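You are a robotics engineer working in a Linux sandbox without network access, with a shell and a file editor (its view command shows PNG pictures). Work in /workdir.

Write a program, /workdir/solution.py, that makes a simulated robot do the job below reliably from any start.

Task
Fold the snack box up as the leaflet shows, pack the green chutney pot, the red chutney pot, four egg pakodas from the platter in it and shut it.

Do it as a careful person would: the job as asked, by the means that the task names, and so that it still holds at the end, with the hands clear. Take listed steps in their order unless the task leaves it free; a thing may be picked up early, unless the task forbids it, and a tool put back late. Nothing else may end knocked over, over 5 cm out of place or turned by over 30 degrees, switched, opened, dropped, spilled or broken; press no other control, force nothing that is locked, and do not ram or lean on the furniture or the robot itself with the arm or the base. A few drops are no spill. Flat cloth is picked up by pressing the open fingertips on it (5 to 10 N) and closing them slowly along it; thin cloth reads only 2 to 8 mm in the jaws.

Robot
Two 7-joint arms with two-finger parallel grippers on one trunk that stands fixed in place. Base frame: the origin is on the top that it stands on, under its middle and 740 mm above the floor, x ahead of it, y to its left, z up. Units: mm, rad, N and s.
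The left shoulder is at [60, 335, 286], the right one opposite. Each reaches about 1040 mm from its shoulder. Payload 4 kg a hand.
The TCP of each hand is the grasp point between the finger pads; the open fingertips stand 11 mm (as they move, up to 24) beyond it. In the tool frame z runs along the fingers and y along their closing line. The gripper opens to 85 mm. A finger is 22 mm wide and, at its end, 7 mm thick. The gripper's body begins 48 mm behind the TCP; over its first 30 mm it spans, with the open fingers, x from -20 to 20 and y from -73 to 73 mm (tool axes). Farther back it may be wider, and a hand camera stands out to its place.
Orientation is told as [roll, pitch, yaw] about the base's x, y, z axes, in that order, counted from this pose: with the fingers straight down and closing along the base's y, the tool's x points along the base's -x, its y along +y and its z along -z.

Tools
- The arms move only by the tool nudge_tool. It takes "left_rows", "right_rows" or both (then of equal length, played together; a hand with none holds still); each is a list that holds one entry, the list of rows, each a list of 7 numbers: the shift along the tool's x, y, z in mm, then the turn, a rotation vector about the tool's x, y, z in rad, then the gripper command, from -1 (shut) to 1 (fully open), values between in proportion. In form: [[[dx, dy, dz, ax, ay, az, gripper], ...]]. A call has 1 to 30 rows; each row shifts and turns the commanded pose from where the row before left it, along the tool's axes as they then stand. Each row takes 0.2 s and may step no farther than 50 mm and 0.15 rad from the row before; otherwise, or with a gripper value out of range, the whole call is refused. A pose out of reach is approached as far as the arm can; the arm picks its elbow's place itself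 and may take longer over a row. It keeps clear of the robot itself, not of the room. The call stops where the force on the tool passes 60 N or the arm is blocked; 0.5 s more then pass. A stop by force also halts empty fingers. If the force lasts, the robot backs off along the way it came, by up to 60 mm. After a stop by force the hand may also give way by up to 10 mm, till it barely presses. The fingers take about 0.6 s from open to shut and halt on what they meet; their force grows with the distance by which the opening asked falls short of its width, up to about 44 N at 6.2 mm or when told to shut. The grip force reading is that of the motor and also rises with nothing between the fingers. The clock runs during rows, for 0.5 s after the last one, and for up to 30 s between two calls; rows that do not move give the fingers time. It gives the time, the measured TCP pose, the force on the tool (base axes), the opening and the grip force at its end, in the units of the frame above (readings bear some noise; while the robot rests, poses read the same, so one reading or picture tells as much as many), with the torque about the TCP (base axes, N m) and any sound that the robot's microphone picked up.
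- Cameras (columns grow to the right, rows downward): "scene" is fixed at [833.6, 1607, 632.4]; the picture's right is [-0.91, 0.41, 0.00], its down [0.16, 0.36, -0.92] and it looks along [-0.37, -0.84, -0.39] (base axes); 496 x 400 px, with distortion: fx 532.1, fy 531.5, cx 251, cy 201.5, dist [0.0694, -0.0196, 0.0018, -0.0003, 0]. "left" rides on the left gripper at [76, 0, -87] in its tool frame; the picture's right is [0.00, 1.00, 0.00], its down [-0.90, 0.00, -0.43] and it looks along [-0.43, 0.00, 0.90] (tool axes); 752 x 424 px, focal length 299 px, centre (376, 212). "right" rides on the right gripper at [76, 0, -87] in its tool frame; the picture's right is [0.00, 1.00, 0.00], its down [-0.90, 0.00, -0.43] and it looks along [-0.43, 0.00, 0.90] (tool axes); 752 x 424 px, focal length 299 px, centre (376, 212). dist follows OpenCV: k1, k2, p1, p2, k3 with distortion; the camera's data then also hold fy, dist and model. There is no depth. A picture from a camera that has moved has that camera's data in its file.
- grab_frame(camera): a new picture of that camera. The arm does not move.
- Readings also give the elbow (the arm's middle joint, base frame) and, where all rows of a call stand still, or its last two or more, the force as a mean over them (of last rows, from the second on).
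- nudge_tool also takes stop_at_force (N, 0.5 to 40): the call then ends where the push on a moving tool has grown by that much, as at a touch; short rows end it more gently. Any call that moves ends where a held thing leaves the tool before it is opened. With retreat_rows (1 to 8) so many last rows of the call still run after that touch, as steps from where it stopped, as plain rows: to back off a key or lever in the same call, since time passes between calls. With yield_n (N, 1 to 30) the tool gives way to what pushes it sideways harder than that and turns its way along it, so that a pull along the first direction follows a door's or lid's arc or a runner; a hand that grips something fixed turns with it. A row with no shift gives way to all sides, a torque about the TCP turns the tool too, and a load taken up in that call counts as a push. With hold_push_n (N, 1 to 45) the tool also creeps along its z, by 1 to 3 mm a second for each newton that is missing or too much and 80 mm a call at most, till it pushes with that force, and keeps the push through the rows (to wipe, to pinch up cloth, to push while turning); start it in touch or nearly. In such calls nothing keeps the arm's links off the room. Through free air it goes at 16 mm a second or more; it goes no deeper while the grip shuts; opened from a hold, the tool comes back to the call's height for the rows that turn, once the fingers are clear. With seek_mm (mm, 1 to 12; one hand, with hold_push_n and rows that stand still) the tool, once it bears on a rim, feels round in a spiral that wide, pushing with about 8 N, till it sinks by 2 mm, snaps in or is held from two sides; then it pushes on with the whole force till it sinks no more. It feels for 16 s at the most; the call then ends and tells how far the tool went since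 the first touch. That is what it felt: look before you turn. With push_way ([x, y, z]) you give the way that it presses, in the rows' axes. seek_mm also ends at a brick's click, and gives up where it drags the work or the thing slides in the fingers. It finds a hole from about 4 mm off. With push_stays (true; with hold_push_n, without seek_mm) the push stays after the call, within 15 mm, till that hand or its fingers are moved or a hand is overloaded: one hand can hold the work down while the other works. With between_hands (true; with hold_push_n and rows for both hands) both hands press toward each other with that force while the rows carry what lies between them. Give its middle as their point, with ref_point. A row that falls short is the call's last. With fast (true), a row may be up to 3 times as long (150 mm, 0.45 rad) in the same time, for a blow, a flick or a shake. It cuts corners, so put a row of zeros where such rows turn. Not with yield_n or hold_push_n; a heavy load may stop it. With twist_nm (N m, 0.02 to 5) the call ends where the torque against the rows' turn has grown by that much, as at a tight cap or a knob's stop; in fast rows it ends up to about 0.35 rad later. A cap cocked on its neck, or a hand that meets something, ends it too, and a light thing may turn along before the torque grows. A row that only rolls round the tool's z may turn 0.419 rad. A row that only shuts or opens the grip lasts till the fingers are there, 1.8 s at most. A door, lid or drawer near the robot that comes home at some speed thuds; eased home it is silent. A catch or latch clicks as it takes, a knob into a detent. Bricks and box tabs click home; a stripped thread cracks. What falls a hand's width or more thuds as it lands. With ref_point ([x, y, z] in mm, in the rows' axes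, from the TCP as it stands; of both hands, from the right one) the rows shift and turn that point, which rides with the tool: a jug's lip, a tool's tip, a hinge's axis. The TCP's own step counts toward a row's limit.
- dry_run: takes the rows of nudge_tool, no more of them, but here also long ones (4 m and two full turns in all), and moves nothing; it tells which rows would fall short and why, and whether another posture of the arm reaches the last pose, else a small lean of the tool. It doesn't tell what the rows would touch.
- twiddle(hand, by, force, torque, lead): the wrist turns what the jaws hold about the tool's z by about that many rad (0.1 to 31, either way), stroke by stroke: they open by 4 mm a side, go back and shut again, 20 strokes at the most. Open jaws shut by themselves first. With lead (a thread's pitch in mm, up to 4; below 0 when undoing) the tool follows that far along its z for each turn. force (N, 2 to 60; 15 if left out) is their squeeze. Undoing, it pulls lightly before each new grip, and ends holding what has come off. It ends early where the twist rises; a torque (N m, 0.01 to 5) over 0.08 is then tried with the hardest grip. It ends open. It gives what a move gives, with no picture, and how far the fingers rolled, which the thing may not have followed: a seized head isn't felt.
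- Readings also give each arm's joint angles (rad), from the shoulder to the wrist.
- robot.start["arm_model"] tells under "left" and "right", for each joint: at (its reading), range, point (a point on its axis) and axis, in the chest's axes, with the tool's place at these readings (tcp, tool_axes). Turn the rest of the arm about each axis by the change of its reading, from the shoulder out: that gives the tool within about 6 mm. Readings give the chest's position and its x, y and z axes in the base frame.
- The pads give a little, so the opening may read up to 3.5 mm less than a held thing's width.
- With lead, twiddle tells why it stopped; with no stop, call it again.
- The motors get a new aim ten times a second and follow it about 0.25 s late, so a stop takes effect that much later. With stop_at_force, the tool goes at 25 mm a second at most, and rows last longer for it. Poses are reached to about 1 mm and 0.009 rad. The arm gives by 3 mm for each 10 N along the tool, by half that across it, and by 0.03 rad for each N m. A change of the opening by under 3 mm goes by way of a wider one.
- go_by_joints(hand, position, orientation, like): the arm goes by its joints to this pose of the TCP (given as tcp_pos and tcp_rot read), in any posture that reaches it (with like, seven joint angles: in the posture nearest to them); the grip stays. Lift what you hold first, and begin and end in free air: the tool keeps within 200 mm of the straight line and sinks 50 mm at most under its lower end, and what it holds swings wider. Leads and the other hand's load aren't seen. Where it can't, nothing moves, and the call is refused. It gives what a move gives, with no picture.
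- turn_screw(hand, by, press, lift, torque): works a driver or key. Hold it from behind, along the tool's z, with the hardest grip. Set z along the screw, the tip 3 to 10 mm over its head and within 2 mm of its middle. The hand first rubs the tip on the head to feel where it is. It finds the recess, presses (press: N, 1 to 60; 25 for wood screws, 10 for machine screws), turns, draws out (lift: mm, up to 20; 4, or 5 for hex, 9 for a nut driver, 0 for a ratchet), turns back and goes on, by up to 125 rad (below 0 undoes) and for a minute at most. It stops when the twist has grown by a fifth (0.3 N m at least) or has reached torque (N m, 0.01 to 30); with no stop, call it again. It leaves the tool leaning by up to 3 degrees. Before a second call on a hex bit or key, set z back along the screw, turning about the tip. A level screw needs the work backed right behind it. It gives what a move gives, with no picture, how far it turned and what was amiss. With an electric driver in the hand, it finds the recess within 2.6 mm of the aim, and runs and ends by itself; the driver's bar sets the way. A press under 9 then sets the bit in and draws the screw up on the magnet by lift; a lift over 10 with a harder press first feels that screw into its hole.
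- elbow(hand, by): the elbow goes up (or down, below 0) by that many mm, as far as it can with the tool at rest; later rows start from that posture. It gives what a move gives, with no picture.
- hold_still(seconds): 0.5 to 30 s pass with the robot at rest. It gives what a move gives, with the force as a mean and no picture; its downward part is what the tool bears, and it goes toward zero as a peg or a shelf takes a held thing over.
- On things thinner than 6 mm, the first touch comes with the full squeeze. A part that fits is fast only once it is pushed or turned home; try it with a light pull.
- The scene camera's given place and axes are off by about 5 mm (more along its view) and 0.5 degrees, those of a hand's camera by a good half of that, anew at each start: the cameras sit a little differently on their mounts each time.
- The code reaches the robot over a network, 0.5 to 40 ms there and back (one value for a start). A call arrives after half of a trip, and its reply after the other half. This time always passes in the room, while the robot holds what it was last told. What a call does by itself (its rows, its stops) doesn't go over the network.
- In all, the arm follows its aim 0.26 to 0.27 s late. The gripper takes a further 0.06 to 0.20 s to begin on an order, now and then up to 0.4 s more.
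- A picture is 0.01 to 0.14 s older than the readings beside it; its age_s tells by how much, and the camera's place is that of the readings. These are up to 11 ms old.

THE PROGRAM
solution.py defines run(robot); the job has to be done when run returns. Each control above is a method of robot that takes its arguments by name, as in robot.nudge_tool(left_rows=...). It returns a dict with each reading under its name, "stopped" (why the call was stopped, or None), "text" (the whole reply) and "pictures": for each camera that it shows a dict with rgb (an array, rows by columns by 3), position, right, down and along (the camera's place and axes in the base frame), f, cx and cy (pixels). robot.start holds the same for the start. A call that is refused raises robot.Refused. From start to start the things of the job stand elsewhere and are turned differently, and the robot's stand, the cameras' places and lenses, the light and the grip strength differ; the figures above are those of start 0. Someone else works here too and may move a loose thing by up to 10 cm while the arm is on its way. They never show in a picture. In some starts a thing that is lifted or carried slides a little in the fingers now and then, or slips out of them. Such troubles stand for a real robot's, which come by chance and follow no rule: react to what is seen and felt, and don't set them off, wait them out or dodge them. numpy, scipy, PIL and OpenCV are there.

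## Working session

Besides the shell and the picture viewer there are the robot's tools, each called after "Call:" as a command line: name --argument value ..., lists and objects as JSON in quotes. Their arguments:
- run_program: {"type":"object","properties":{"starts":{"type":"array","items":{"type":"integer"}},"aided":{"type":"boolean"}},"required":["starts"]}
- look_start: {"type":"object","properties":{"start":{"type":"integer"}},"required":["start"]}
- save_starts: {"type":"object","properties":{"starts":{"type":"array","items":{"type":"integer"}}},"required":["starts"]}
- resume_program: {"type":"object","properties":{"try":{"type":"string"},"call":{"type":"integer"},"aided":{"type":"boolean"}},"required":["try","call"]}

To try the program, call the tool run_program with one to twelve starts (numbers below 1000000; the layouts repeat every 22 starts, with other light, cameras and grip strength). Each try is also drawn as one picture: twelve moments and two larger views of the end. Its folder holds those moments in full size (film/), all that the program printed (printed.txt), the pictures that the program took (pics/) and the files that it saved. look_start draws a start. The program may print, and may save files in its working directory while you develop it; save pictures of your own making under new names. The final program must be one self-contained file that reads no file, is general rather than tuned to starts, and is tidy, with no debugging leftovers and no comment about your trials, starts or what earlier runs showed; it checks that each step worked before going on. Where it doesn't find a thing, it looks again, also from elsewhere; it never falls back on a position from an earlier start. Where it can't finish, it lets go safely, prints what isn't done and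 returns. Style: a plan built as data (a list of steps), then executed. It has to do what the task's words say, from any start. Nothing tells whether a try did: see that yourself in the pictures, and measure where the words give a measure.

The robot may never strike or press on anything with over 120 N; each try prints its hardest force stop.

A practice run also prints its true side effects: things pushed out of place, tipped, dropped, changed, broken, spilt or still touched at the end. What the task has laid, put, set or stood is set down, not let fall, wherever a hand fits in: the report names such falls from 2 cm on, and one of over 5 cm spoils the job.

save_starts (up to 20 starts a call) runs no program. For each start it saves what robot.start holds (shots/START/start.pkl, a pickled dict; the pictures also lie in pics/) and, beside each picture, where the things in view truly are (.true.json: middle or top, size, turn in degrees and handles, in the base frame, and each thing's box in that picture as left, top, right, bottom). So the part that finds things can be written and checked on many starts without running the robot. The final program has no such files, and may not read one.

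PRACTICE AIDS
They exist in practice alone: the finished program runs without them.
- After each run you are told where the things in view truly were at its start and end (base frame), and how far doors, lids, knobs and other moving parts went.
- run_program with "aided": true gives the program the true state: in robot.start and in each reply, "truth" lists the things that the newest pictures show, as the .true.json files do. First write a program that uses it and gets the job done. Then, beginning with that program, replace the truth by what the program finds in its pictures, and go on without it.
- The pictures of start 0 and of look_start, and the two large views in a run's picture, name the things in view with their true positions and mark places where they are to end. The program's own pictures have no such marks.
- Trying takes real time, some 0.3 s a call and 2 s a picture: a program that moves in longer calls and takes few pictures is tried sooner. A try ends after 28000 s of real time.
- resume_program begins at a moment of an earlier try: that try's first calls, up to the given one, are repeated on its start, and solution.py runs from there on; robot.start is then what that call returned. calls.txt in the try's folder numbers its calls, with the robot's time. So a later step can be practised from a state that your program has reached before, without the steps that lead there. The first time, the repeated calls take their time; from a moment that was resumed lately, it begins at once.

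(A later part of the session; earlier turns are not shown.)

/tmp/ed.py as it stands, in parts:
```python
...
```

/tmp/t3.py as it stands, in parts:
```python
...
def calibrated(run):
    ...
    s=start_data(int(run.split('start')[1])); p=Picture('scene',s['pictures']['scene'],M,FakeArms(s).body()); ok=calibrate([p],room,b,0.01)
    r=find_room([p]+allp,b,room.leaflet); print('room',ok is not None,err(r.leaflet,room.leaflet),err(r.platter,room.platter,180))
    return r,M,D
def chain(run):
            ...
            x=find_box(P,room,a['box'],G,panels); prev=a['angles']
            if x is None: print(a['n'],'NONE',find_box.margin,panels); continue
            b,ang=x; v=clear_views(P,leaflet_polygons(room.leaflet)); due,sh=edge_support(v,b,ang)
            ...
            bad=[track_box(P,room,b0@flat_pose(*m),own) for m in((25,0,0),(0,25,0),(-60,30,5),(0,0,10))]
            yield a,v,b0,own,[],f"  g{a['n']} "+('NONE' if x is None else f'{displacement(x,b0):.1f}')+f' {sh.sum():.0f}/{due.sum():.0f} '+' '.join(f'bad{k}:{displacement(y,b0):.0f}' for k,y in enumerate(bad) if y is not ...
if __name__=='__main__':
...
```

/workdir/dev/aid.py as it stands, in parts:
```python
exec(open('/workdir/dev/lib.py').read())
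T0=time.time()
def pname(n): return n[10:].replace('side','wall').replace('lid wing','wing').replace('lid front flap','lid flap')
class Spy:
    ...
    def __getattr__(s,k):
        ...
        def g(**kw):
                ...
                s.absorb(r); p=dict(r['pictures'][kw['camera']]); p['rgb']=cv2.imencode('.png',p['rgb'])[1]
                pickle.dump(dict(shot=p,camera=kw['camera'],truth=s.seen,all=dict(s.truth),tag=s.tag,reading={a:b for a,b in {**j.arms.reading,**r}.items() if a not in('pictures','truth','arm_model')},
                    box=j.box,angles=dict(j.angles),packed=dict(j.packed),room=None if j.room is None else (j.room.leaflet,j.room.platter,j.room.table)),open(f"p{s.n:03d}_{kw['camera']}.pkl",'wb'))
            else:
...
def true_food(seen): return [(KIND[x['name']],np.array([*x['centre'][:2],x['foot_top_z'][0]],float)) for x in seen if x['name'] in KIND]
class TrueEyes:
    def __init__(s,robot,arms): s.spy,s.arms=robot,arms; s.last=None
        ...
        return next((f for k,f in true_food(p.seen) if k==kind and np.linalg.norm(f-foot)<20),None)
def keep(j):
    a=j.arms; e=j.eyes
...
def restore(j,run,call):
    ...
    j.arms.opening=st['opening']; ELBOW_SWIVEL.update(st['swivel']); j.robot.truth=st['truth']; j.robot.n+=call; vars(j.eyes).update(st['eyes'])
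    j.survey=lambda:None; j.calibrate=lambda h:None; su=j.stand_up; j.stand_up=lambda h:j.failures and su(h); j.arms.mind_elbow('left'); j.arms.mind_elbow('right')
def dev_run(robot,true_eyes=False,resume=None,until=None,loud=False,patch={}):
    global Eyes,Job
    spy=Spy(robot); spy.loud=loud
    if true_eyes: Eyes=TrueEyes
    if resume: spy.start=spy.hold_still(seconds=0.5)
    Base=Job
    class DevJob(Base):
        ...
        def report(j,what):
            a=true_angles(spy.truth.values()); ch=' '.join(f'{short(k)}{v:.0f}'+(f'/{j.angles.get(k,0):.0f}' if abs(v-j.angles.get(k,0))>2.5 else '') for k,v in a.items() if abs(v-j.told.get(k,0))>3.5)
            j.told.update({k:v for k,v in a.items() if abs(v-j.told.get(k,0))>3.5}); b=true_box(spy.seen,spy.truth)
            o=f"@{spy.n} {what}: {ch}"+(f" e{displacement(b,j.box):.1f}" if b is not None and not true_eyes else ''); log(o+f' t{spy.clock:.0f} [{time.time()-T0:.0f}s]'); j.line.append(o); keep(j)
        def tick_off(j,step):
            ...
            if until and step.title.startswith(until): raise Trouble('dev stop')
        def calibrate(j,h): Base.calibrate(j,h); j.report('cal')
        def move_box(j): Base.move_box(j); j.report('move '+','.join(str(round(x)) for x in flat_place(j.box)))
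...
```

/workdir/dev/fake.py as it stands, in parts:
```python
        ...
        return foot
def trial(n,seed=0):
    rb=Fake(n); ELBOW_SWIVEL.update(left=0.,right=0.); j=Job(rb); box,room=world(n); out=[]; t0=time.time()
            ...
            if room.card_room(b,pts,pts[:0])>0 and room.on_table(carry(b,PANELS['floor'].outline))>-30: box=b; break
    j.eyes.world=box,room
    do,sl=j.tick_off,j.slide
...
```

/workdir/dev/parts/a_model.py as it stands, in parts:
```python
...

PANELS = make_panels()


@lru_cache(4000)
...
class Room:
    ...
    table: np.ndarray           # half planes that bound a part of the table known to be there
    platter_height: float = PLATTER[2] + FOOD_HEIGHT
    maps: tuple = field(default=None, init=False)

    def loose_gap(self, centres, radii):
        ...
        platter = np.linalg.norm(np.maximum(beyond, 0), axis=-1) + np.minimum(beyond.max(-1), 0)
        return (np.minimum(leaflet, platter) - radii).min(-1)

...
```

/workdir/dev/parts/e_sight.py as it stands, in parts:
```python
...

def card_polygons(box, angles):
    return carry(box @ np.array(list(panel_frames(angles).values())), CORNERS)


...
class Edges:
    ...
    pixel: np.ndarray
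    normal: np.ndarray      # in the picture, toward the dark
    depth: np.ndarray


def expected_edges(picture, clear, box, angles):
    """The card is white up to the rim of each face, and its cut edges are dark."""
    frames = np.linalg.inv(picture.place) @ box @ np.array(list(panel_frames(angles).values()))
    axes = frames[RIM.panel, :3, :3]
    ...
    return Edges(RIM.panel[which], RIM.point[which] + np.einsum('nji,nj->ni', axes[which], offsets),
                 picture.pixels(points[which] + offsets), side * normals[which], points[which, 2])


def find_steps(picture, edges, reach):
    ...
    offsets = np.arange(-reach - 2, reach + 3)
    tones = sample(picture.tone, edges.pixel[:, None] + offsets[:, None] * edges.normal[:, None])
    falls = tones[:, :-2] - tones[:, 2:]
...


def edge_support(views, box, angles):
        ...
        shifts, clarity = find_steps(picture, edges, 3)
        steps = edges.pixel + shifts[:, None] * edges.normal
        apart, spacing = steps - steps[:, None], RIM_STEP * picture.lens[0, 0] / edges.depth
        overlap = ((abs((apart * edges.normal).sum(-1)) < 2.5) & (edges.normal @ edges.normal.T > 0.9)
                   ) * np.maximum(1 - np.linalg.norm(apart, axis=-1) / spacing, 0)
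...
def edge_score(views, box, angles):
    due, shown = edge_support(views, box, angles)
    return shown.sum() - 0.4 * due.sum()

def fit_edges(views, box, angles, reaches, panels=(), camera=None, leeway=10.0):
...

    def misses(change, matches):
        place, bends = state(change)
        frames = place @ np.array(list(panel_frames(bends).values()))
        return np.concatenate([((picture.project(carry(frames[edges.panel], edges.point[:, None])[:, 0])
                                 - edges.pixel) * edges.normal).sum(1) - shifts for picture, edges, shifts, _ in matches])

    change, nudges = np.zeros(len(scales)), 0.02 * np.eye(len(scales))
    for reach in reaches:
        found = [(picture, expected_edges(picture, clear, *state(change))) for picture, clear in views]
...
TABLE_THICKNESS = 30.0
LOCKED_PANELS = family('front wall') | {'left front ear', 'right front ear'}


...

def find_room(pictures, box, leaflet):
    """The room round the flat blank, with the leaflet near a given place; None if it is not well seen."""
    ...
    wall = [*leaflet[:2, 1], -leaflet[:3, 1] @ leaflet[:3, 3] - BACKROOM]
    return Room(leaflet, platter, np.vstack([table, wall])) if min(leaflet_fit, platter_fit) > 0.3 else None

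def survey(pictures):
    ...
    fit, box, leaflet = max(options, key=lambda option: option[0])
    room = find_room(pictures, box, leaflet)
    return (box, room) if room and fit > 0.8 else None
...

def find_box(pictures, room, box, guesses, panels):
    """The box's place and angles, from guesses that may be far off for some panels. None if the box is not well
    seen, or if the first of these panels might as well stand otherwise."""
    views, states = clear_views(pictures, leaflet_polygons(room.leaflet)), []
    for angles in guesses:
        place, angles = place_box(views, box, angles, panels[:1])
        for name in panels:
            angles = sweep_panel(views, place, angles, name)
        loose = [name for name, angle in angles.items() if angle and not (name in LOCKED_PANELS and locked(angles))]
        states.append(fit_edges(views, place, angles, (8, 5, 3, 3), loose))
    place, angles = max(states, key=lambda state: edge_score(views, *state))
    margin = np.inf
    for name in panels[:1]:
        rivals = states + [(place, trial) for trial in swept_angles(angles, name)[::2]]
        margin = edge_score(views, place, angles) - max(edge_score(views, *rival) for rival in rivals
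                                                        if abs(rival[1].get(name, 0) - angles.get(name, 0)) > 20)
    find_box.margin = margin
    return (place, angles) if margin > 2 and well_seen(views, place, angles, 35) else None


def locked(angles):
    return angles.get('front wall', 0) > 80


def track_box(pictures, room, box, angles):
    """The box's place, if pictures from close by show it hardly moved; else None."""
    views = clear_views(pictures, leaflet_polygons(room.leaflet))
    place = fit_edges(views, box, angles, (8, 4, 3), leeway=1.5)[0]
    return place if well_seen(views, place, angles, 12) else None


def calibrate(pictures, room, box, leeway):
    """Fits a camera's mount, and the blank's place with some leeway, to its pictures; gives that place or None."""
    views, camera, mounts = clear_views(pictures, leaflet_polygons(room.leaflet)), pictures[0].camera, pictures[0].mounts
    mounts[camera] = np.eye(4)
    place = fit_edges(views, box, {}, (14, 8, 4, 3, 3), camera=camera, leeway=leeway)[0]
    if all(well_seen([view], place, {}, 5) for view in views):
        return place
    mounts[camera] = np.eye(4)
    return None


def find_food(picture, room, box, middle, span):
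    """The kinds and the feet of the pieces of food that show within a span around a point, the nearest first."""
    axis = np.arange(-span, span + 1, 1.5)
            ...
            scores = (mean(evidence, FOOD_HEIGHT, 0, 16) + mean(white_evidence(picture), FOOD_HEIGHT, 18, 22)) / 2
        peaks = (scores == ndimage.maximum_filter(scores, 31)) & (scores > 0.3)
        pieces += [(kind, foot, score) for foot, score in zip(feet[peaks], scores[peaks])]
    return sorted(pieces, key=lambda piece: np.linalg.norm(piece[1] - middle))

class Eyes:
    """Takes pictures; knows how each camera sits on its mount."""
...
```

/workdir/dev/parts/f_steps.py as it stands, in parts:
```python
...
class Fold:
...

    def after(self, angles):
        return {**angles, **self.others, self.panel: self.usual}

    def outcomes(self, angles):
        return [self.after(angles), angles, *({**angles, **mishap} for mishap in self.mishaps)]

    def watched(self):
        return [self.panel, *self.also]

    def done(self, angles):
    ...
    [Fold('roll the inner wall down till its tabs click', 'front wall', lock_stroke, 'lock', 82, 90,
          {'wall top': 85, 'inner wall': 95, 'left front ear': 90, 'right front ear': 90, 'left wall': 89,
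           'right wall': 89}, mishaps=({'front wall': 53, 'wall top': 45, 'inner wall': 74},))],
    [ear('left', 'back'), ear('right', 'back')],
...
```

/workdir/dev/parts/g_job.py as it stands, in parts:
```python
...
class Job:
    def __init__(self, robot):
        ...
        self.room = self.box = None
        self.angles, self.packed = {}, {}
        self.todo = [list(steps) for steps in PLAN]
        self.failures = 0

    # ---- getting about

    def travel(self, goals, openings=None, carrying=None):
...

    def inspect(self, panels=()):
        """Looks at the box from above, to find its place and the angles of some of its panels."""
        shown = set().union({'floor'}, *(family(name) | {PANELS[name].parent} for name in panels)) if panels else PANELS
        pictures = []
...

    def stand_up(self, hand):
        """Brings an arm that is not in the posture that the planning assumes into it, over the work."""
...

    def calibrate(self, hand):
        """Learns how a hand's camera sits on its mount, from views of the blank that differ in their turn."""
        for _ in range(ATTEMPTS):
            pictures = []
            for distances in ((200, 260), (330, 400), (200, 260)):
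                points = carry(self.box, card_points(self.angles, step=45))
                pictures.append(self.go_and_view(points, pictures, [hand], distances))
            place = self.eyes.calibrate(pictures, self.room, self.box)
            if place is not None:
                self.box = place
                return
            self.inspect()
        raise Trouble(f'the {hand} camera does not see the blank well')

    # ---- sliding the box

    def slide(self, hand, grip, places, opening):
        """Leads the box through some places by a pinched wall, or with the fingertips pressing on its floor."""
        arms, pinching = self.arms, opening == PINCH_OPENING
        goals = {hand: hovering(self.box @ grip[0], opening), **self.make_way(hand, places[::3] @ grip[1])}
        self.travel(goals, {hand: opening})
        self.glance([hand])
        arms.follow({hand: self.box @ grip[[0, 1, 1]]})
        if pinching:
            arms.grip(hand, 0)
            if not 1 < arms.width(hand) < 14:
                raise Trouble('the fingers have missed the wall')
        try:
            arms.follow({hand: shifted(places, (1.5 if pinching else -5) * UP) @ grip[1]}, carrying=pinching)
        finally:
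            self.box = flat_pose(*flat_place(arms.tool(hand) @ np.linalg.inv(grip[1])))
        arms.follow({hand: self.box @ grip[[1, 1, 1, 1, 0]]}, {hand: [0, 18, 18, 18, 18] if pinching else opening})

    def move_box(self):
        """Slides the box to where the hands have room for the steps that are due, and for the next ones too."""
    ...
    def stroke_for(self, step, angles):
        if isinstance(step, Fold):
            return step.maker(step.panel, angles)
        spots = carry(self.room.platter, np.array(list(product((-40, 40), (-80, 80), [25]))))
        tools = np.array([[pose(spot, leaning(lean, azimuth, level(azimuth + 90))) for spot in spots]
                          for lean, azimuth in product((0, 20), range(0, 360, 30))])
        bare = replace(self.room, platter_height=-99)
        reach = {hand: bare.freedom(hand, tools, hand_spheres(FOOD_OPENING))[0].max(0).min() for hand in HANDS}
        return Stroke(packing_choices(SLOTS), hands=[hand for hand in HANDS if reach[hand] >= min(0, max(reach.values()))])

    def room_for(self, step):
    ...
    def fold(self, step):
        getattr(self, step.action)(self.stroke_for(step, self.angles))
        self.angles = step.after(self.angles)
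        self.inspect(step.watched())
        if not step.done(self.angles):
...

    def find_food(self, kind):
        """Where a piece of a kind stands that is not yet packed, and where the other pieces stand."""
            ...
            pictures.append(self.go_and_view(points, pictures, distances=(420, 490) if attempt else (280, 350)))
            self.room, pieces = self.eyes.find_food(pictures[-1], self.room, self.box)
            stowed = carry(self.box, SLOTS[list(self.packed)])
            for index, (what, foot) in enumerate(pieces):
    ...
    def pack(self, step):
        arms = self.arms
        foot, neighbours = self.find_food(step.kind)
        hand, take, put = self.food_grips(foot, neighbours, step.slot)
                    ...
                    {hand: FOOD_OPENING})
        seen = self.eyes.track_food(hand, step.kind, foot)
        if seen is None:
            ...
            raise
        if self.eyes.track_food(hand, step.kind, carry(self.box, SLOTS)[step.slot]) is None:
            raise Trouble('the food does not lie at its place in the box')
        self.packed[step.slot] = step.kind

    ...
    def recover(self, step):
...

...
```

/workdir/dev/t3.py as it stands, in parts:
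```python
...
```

```bash
cd /workdir; python - <<'E'
exec(open('/tmp/ed.py').read())
E_='/workdir/dev/parts/e_sight.py'
# tolerance that grows at close range
sub(E_,'''    normal: np.ndarray      # in the picture, toward the dark
    depth: np.ndarray
''','''    normal: np.ndarray      # in the picture, toward the dark
    zoom: np.ndarray        # pixels to the mm

    def stride(self):
        """The step across the edges that shifts are counted in: a pixel, or more from close by."""
        return self.normal * np.maximum(self.zoom / 1.25, 1)[:, None]
''')
sub(E_,"side * normals[which], points[which, 2])","side * normals[which], picture.lens[0, 0] / points[which, 2])")
sub(E_,"offsets[:, None] * edges.normal[:, None])","offsets[:, None] * edges.stride()[:, None])")
sub(E_,'''        steps = edges.pixel + shifts[:, None] * edges.normal
        apart, spacing = steps - steps[:, None], RIM_STEP * picture.lens[0, 0] / edges.depth
''','''        steps = edges.pixel + shifts[:, None] * edges.stride()
        apart, spacing = steps - steps[:, None], RIM_STEP * edges.zoom
''')
s=open(E_).read()
a=s.index("    def misses(change, matches):"); b=s.index("    change, nudges =")
s=s[:a]+'''    def misses(change, matches):
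        frames, found = card_frames(*state(change)), []
        for picture, edges, shifts, _ in matches:
            moved = picture.project(carry(frames[edges.panel], edges.point[:, None])[:, 0]) - edges.pixel
            found.append((moved * edges.normal).sum(1) / np.linalg.norm(edges.stride(), axis=1) - shifts)
        return np.concatenate(found)

'''+s[b:]
a=s.index("def find_box("); b=s.index("def find_food(")
s=s[:a]+'''def find_box(pictures, room, box, guesses, panels):
    """The box's place and angles, from guesses that may be far off for some panels. None if the hands' cameras do
    not see the box well, or if the first of these panels might as well stand otherwise."""
    views, states = clear_views(pictures, leaflet_polygons(room.leaflet)), []
    for angles in guesses:
        place, angles = place_box(views, box, angles, panels[:1])
        for name in panels:
            angles = sweep_panel(views, place, angles, name)
        fixed = LOCKED if angles.get('front wall', 0) > 78 and angles.get('wall top', 0) > 60 else {}
        loose = [name for name, angle in angles.items() if angle and name not in fixed]
        states.append(fit_edges(views, place, angles | fixed, (8, 5, 3, 3), loose))
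    place, angles = max(states, key=lambda state: edge_score(views, *state))
    for name in panels[:1]:
        rivals = [rival for rival in states + [(place, trial) for trial in swept_angles(angles, name)[::2]]
                  if abs(rival[1].get(name, 0) - angles.get(name, 0)) > 20]
        if edge_score(views, place, angles) < max(edge_score(views, *rival) for rival in rivals) + 2:
            return None
    return (place, angles) if well_seen([view for view in views if view[0].camera in HANDS], place, angles, 25) else None


def track_box(pictures, room, box, angles):
    """The box's place, which is far from where it was only if the pictures speak plainly for that."""
    views = clear_views(pictures, leaflet_polygons(room.leaflet))
    near = fit_edges(views, box, angles, (6, 4, 3), leeway=1.0)[0]
    far = place_box(views, box, angles)[0]
    if edge_score(views, far, angles) > edge_score(views, near, angles) + 7 and well_seen(views, far, angles, 20):
        return far
    return near if well_seen(views, near, angles, 20) else box


def calibrate(pictures, room, box, leeway):
    """Fits a camera's mount, and the blank's place with some leeway, to its pictures; gives that place, or None if
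    they do not all agree with it."""
    views = clear_views(pictures, leaflet_polygons(room.leaflet))
    pictures[0].mounts[pictures[0].camera] = np.eye(4)
    place = fit_edges(views, box, {}, (14, 8, 4, 3, 3), camera=pictures[0].camera, leeway=leeway)[0]
    return place if all(well_seen([view], place, {}, 5) for view in views) else None


'''+s[b:]
open(E_,'w').write(s)
sub(E_,"LOCKED_PANELS = family('front wall') | {'left front ear', 'right front ear'}\n","")
sub(E_,'''def card_polygons(box, angles):
    return carry(box @ np.array(list(panel_frames(angles).values())), CORNERS)
''','''def card_frames(box, angles):
    return box @ np.array(list(panel_frames(angles).values()))


def card_polygons(box, angles):
    return carry(card_frames(box, angles), CORNERS)
''')
sub(E_,"frames = np.linalg.inv(picture.place) @ box @ np.array(list(panel_frames(angles).values()))","frames = card_frames(np.linalg.inv(picture.place) @ box, angles)")
sub(E_,'''    due, shown = edge_support(views, box, angles)
    return shown.sum() - 0.4 * due.sum()''','''    """What speaks for the box standing so: edges that show, less those missing and any card under the table."""
    due, shown = edge_support(views, box, angles)
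    return shown.sum() - 0.4 * due.sum() + min(card_polygons(box, angles)[..., 2].min() + 5, 0)''')
sub(E_,'''def find_food(picture, room, box, middle, span):
    """The kinds and the feet of the pieces of food that show within a span around a point, the nearest first."""''','''def find_food(picture, room, box, middle, span, plainly):
    """The kinds and the feet of the pieces of food that show within a span around a point, the nearest first. A
    pakoda that is partly hidden or lies close to others does not show plainly."""''')
sub(E_,'''& (scores > 0.3)
        pieces += [(kind, foot, score) for foot, score in zip(feet[peaks], scores[peaks])]''','''& (scores > (0.55 if plainly or kind != 'pakoda' else 0.3))
        pieces += [(kind, foot) for foot in feet[peaks]]''')
sub(E_,"return Room(leaflet, platter, np.vstack([table, wall])) if","return Room(leaflet, platter, np.vstack([table, wall]), doubt) if")
sub(E_,"def find_room(pictures, box, leaflet):","def find_room(pictures, box, leaflet, doubt):")
sub(E_,"room = find_room(pictures, box, leaflet)","room = find_room(pictures, box, leaflet, 30)")
sub(A,"    platter_height: float = PLATTER[2] + FOOD_HEIGHT\n","    doubt: float = 0.0          # how far the leaflet and the platter may be from these places\n    platter_height: float = PLATTER[2] + FOOD_HEIGHT\n")
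sub(A,"return (np.minimum(leaflet, platter) - radii).min(-1)","return (np.minimum(leaflet, platter) - radii).min(-1) - self.doubt")
sub(A,"PANELS = make_panels()\n","PANELS = make_panels()\nLOCKED = {'front wall': 90, 'wall top': 85, 'inner wall': 95, 'left front ear': 90, 'right front ear': 90}\n")
sub(F,"""          {'wall top': 85, 'inner wall': 95, 'left front ear': 90, 'right front ear': 90, 'left wall': 89,
           'right wall': 89}, mishaps""","""          LOCKED | {'left wall': 89, 'right wall': 89}, mishaps""")
sub(F,'''    def after(self, angles):
        return angles
''','''    def after(self, angles):
        return angles

    def outcomes(self, angles):
        return [angles]

    def watched(self):
        return []
''')
s=open(G).read()
a=s.index("    def inspect(self"); b=s.index("    def stand_up(self")
s=s[:a]+'''    def inspect(self, guesses=(), panels=()):
        """Looks at the box from above, to find its place and how its panels stand; gives the last picture. The
        angles are like one of some guesses, but for some panels."""
        shown = set().union({'floor'}, *(family(name) | {PANELS[name].parent} for name in panels)) if panels else PANELS
        pictures = []
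        for attempt in range(ATTEMPTS):
            points = carry(self.box, card_points(self.angles, sorted(shown), 45))
            pictures.append(self.go_and_view(points, pictures, distances=(400, 470) if attempt % 2 else (280, 350)))
            scene = self.eyes.take('scene')
            for views in ([pictures[-1], scene], [*pictures[-2:], scene])[:attempt + 1]:
                found = find_box(views, self.room, self.box, guesses or [self.angles], panels)
                if found:
                    self.box, self.angles = found
                    self.room = track_room(scene, self.room, self.box, self.angles)
                    return pictures[-1]
            self.box = track_box([pictures[-1], scene], self.room, self.box, self.angles)
        raise Trouble('the box is not to be seen')

    def glance(self, hands):
        """Makes sure from where the hands hover that the box has not been moved."""
        before = self.box
        self.box = track_box([self.eyes.take(camera) for camera in (*hands, 'scene')], self.room, before, self.angles)
        if displacement(before, self.box) > 12:
            raise Trouble('the box is not where it was')

    # ---- getting ready

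    def survey(self, pictures):
        """Finds the blank, the leaflet, the platter and the table; the hands look about if that takes more."""
        arms = self.arms
        for swing in (0, 40, -80, 40):
            if swing:
                arms.follow({hand: [arms.aim[hand] @ pose([0, 0, 0], turn(UP, swing))] for hand in HANDS})
                pictures = pictures + [self.eyes.take(camera) for camera in HANDS]
            found = survey(pictures)
            if found:
                self.box, self.room = found
                return
        raise Trouble('the blank, the platter and the leaflet are not all to be seen')

'''+s[b:]
a=s.index("    def calibrate(self"); b=s.index("    # ---- sliding the box")
s=s[:a]+'''    def calibrate(self, hand):
        """Learns how a hand's camera sits on its mount, from views of the blank that differ in their turn; gives
        the pictures."""
        for _ in range(ATTEMPTS):
            pictures = []
            for distances in ((380, 450), (200, 260), (200, 260)):
                points = carry(self.box, card_points(self.angles, step=45))
                pictures.append(self.go_and_view(points, pictures, [hand], distances))
                found = find_box(pictures[-1:], self.room, self.box, [{}], [])
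                if found:
                    self.box = found[0]
                else:
                    self.survey([self.eyes.first('scene'), self.eyes.take('scene'), *pictures])
            place = calibrate(pictures, self.room, self.box, 10)
            if place is not None:
                self.box = place
                return pictures
        raise Trouble(f'the {hand} camera does not see the blank well')

    def get_ready(self):
        """Finds the things roughly, then calibrates the cameras on the blank and finds the things well."""
        pictures = [self.eyes.first(camera) for camera in ('scene', *HANDS)]
        self.survey(pictures)
        for hand in HANDS:
            if ELBOW_SWIVEL[hand] or self.arms.astray(hand):
                self.stand_up(hand)
        for hand in HANDS:
            pictures += self.calibrate(hand)
        scenes = [pictures[0], self.eyes.take('scene')]
        if calibrate(scenes, self.room, self.box, 0.01) is None:
            calibrate(scenes[1:], self.room, self.box, 0.01)
        self.room = find_room(pictures + scenes[1:], self.box, self.room.leaflet, 0) or self.room

'''+s[b:]
open(G,'w').write(s)
sub(G,'''        self.angles = step.after(self.angles)
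        self.inspect(step.watched())''','''        outcomes, self.angles = step.outcomes(self.angles), step.after(self.angles)
        self.inspect(outcomes, step.watched())''')
sub(G,'''    def find_food(self, kind):''','''    def piece_at(self, picture, kind, spot, reach):
        """The foot of a piece of some kind that shows within reach of a spot, or None."""
        return next((foot for what, foot in find_food(picture, self.room, self.box, spot, reach + 40, False)
                     if what == kind and np.linalg.norm((foot - spot)[:2]) < reach), None)

    def is_packed(self, picture, step):
        return self.piece_at(picture, step.kind, carry(self.box, SLOTS)[step.slot], 18) is not None

    def look_for(self, kind):''')
sub(G,'''            self.room, pieces = self.eyes.find_food(pictures[-1], self.room, self.box)
''','''            self.room = track_room(pictures[-1], self.room, self.box, self.angles)
            pieces = find_food(pictures[-1], self.room, self.box, points.mean(0), 300, True)
''')
sub(G,"foot, neighbours = self.find_food(step.kind)","foot, neighbours = self.look_for(step.kind)")
sub(G,"seen = self.eyes.track_food(hand, step.kind, foot)","seen = self.piece_at(self.eyes.take(hand), step.kind, foot, 14)")
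sub(G,'''        if self.eyes.track_food(hand, step.kind, carry(self.box, SLOTS)[step.slot]) is None:
            raise Trouble('the food does not lie at its place in the box')
        self.packed[step.slot] = step.kind
''','''        if not self.is_packed(self.eyes.take(hand), step):
            raise Trouble('the food does not show at its place in the box')
''')
sub(G,'''        self.failures = 0
        self.todo[0].remove(step)''','''        self.failures = 0
        if isinstance(step, Pack):
            self.packed.append(step.slot)
        self.todo[0].remove(step)''')
sub(G,"self.angles, self.packed = {}, {}","self.angles, self.packed = {}, []")
sub(G,"SLOTS[list(self.packed)]","SLOTS[self.packed]")
sub(G,'''        self.inspect(step.watched() if isinstance(step, Fold) else [])
        return isinstance(step, Fold) and step.done(self.angles)

    def work(self):
        self.survey()
        for hand in HANDS:
            if ELBOW_SWIVEL[hand] or self.arms.astray(hand):
                self.stand_up(hand)
        for hand in HANDS:
            self.calibrate(hand)
''','''        if isinstance(step, Fold):
            self.inspect(step.outcomes(self.angles), step.watched())
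            return step.done(self.angles)
        picture = self.inspect(panels=['floor'] * 0)
        return step is not None and self.is_packed(picture, step)

    def work(self):
        self.get_ready()
''')
sub(G,"self.inspect(panels=['floor'] * 0)","self.inspect()")
sub(F,'''        return angles

    def outcomes(self, angles):
        return [angles]

    def watched(self):
        return []
''','''        return angles
''')
sub(G,"shown = set().union({'floor'}, *(family(name) | {PANELS[name].parent} for name in panels)) if panels else PANELS","shown = {'floor'}.union(*(family(name) | {PANELS[name].parent} for name in panels or ['left wall', 'right wall']))")
# harness
s=open(AID).read()
a=s.index("class TrueEyes"); b=s.index("def keep(j)")
s=s[:a]+s[b:]
s=s.replace("packed=dict(j.packed)","packed=list(j.packed),mounts=dict(j.eyes.mounts)").replace("def dev_run(robot,true_eyes=False,resume","def dev_run(robot,resume").replace("    if true_eyes: Eyes=TrueEyes\n","").replace("global Eyes,Job","global Job")
s=s.replace("j.survey=lambda:None; j.calibrate=lambda h:None; su=j.stand_up; j.stand_up=lambda h:j.failures and su(h); j.arms","j.get_ready=lambda:None; j.arms").replace(" and not true_eyes","")
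s=s.replace("def calibrate(j,h): Base.calibrate(j,h); j.report('cal')","""def get_ready(j):
            Base.get_ready(j); T=spy.truth; j.report('cal '+' '.join(f"{np.linalg.norm(getattr(j.room,a)[:2,3]-T[n]['centre'][:2]):.0f}" for a,n in(('leaflet','snack box leaflet'),('platter','platter')) if n in T))""")
s=s.replace("tag=s.tag,","tag=s.tag or ' '.join(f.name for f in traceback.extract_stack() if f.name in('glance','inspect','pack','look_for','calibrate','recover')),").replace("T0=time.time()\n","T0=time.time(); import traceback\n",1)
s=s.replace("""ch=' '.join(f'{short(k)}{v:.0f}'+(f'/{j.angles.get(k,0):.0f}' if abs(v-j.angles.get(k,0))>2.5 else '') for k,v in a.items() if abs(v-j.told.get(k,0))>3.5)
            j.told.update({k:v for k,v in a.items() if abs(v-j.told.get(k,0))>3.5}); b""","""new={k:v for k,v in j.angles.items() if abs(v-j.told.get(k,0))>5}; ch=' '.join(f'{short(k)}{v:.0f}'+(f'/{a[k]:.0f}' if abs(v-a.get(k,v))>4 else '') for k,v in new.items())
            j.told.update(new); b""")
s=s.replace("""f" e{displacement(b,j.box):.1f}" if b is not None else""","""f" e{displacement(b,j.box):.0f}" if b is not None and displacement(b,j.box)>3 else""")
open(AID,'w').write(s)
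s=open('/workdir/dev/fake.py').read()
a=s.index("class Eyes"); b=s.index("def trial")
s=s[:a]+'''W=SimpleNamespace()
class Eyes:
    def __init__(s,robot,arms): s.arms=arms; s.n=0; W.left=[('green',(-39,78)),('red',(39,78))]+[('pakoda',p) for p in product((-39,39),(-82,-6))]
    def first(s,c): return None
    def take(s,c): s.n+=1; return SimpleNamespace(place=s.arms.tool(c)@CAMERA_POSE) if c in HANDS else None
def survey(p): return W.world[0],replace(W.world[1],doubt=30)
def find_room(*a): return W.world[1]
def calibrate(p,room,box,l): return box
def track_room(p,room,box,angles): return room
def find_box(p,room,box,guesses,panels): return box,guesses[0]
def track_box(p,room,box,angles): return box
def find_food(p,room,box,middle,span,plainly):
    if plainly: return sorted([(k,carry(room.platter,np.array([[*p,12.]]))[0]) for k,p in W.left],key=lambda x:np.linalg.norm(x[1]-middle))
    if middle[2]>10: W.left.remove(min(W.left,key=lambda x:np.linalg.norm(carry(room.platter,np.array([[*x[1],12.]]))[0]-middle)))
    return [(k,middle) for k in('green','red','pakoda')]
'''+s[b:].replace("j.eyes.world=","W.world=")
open('/workdir/dev/fake.py','w').write(s)
E
sed -i 's/find_room(\[p\]+allp,b,room.leaflet)/find_room([p]+allp,b,room.leaflet,0)/; s/find_box.margin/0/g; s/if x\[.tag.\]==.glance.\]; b0/if x["tag"]=="glance"]; b0/' /tmp/t3.py
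sed -i "s/for k,y in enumerate(bad) if y is not None and displacement(y,b0)>4)/for k,y in enumerate(bad) if displacement(y,b0)>4)/" /tmp/t3.py
OMP_NUM_THREADS=1 python /tmp/t3.py 062_start3 > /tmp/o1 & OMP_NUM_THREADS=1 python dev/fake.py 0 >/tmp/o2; wait; cat /tmp/o1 /tmp/o2
```

```text
room True 3/0 3/0
  g16 0.9 46/50  |21 0s e1.5 140/144 m0 
  g25 1.9 111/120  |35 2s e3.1 145/150 m0 lw*6/9
40 2s e3.2 145/149 m0 lw*5/9
  g43 0.5 57/62 bad0:25 bad2:78 bad3:22 |48 0s e2.8 100/104 m0 
  g52 1.7 104/133 bad0:4 bad1:4 bad2:4 bad3:4 |63 2s e1.2 169/176 m0 lw*94/95
  g66 1.3 59/59 bad0:25 bad1:25 bad2:78 |72 0s e2.1 180/195 m0 
  g76 1.0 163/185  |89 2s e1.6 189/206 m0 rw*94/95
  g93 1.4 89/106  |103 1s e3.6 170/191 m0 rfe*78/80
  g107 0.9 78/92  |117 1s e1.6 141/160 m0 lfe*82/80
  g121 1.1 85/103  |133 1s e1.2 160/170 m0 iw*87/81
  g137 1.2 61/71  |149 1s e1.6 128/148 m0 fw*56/0
154 1s e1.4 121/145 m0 fw*56/0
  g158 1.8 64/76 bad0:4 bad1:4 bad2:4 bad3:4 |168 1s e1.1 125/145 m0 fw*56/54
  g172 1.8 165/202  |196 1s e0.6 88/106 m0 fw*55/55
201 1s e1.3 99/117 m0 fw*55/55
  g205 1.4 142/178  |221 1s e1.4 98/110 m0 fw*90/55 lfe81/90
226 1s e1.7 88/101 m0 fw*89/55 iw74/89 lfe81/90
  g230 2.3 105/152  |254 1s e0.7 95/108 m0 fw*90/90 iw74/88 lfe81/90 rfe81/90
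  g257 0.6 39/40 bad2:78 |263 0s e1.6 133/144 m0 iw74/88 lfe81/90 rfe78/90
  g267 1.9 82/87  |277 1s e1.7 147/159 m0 iw74/90 lfe81/90 rfe78/90 rbe*82/-44
282 1s e2.2 169/182 m0 iw74/90 lfe81/90 rfe78/90 rbe*82/80
  g286 0.9 97/100  |296 1s e1.9 141/150 m0 iw74/90 lfe81/90 lbe*80/-44 rfe80/90
301 1s e2.3 168/179 m0 iw73/90 lfe79/90 lbe*80/80 rfe80/90
  g304 1.6 35/47  |310 0s e2.9 131/138 m0 iw74/90 lfe79/90 rfe80/90
  g314 0.6 99/122  |324 1s e1.4 105/114 m0 iw74/90 lwg*84/85 lfe80/90 rfe80/90
  g328 0.8 166/188  |340 1s e1.3 134/146 m0 iw74/90 lfe78/90 rwg*89/90 rfe80/90
  g344 0.4 84/105  |352 1s e0.6 146/187 m0 iw74/92 lfe80/90 rwg*87/90 rfe80/90
  g356 0.0 56/106 bad0:25 bad1:25 bad2:78 bad3:22 |367 1s e1.0 168/186 m0 iw74/92 lf*55/46 lfe80/90 rfe80/90
  g371 2.7 55/81  |381 1s e3.3 133/157 m0 iw74/92 bw*29/28 lfe82/90 rfe80/90
  g392 1.3 29/34 bad0:25 bad1:39 bad2:39 |  g406 0.7 22/26 bad0:25 bad1:25 bad2:78 bad3:22 |  g420 1.9 35/50 bad0:25 |  g435 2.0 28/36 bad0:25 |  g449 0.0 26/68 bad0:25 bad1:25 bad2:78 bad3:22 |  g464 0.0 28/58 bad0:25 bad1:25 bad2:78 bad3:22 |  g470 9.2 29/39 bad0:10 bad1:9 bad2:78 bad3:9 |476 0s e2.8 156/198 m0 iw73/99 lfe81/90 rfe81/90
  g480 2.5 52/76 bad1:25 bad2:78 |490 2s e5.6 68/79 m0 iw73/101 bw89/28 l*65/69 lfe81/90 rfe81/90
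495 2s e1.8 95/101 m0 iw74/101 bw87/28 l*66/68 lfe81/90 lbe91/83 rfe81/90
  g499 0.7 41/64 bad2:78 |509 2s e3.4 71/76 m0 iw74/101 bw87/28 l*68/70 lfe81/90 lbe91/83 rfe81/90
514 2s e3.8 90/104 m0 iw74/101 bw87/28 l*67/69 lfe81/90 rfe81/90
  g518 1.1 41/61 bad2:78 |528 2s e4.2 70/77 m0 iw74/101 bw87/28 l*63/66 lfe81/90 rfe81/90
533 3s e4.2 93/105 m0 iw74/101 bw87/28 l*62/66 lfe81/90 rfe81/90
  g537 1.0 44/64 bad2:78 |547 3s e2.3 74/86 m0 iw74/101 bw85/28 l*66/67 lfe81/90 rfe81/90
552 3s e2.4 90/104 m0 iw74/101 bw85/28 l*67/67 lfe81/90 rfe81/90
  g556 0.8 40/60  |566 3s e2.7 75/86 m0 iw74/101 bw86/28 l*67/68 lfe81/90 rfe81/90
0 ok sim 536s calls 233 pics 127 cpu 41s [R255,400,28] rw lw rfe lfe iw fw fw [L515,440,4] rbe [L275,600,64] [L255,420,-170] lbe lf lw rw bw p p p p p p [L295,420,-98] l
```

```bash
cd /workdir; ls; wc -l dev/parts/*.py; cat solution.py; cat dev/lib.py; cat /tmp/ed.py; ls runs | tail -20
```

```text
dev
pics
runs
shots
solution.py
start0
   358 dev/parts/a_model.py
   368 dev/parts/b_strokes.py
   282 dev/parts/c_motion.py
   121 dev/parts/d_slide.py
   564 dev/parts/e_sight.py
   139 dev/parts/f_steps.py
   505 dev/parts/g_job.py
  2337 total
exec(open('/workdir/dev/aid.py').read())
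def run(robot): dev_run(robot,true_eyes=True)
import glob,pickle,json,time,sys,os
_src=''.join(open(f).read() for f in sorted(glob.glob('/workdir/dev/parts/*.py')))
open('/tmp/built_%d.py'%os.getuid(),'w').write(_src)
exec(compile(_src,'/tmp/built_%d.py'%os.getuid(),'exec'))
np.set_printoptions(precision=1,suppress=True,linewidth=200)
def truths(n):
    T={}
    for f in glob.glob(f'/workdir/shots/{n}/pics/*.true.json'):
        for x in json.load(open(f))['things']: T[x['name']]=x
    return T
def tpose(x,dy=0): return flat_pose(*x['centre'][:2],x['yaw']+dy)
def layouts():
    out={}
    for f in glob.glob('/workdir/shots/*/pics/*.true.json'):
        for x in json.load(open(f))['things']: out.setdefault(int(f.split('/')[3])%22,{})[x['name']]=x
    out[1].setdefault('snack box leaflet',{'centre':[-190,200,0],'yaw':93}); out[13].setdefault('snack box leaflet',{'centre':[460,130,0],'yaw':-130})
    return out
def true_table(n):
    r=np.sqrt(.5); n%=22
    if n==1: return np.array([[1,0,-310],[-1,0,-470],[0,-1,-452],[0,1,-900.]])
    if n==4: return np.array([[1,0,-700],[-1,0,-62],[0,1,-428],[0,-1,-900.]])
    if n==9: return np.array([[1,0,-650],[-1,0,-122],[0,1,-376],[0,-1,-900.]])
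    return np.array([[-r,r,-275],[r,-r,-480],[r,r,-940],[-r,-r,-200.]])
def world(n):
    T=layouts()[n%22]; box=tpose(T['snack box'],-90); l=tpose(T['snack box leaflet']); p=tpose(T['platter'])
    return box,Room(l,p,true_table(n))
def sub(f,a,b,n=1):
    s=open(f).read(); assert s.count(a)>=1,(f,a); open(f,'w').write(s.replace(a,b,n))
A='dev/parts/a_model.py'; B='dev/parts/b_strokes.py'; C='dev/parts/c_motion.py'; D='dev/parts/d_slide.py'; E='dev/parts/e_sight.py'; F='dev/parts/f_steps.py'; G='dev/parts/g_job.py'; AID='dev/aid.py'
056_start8
057_start8
058_start8
059_start8
060_start13
060_start3
060_start4
061_start13
061_start3
062_start13
062_start3
062_start4
063_start4
064_start3
065_start3
066_start4
067_start3
068_start3
069_start3
070_start3
```

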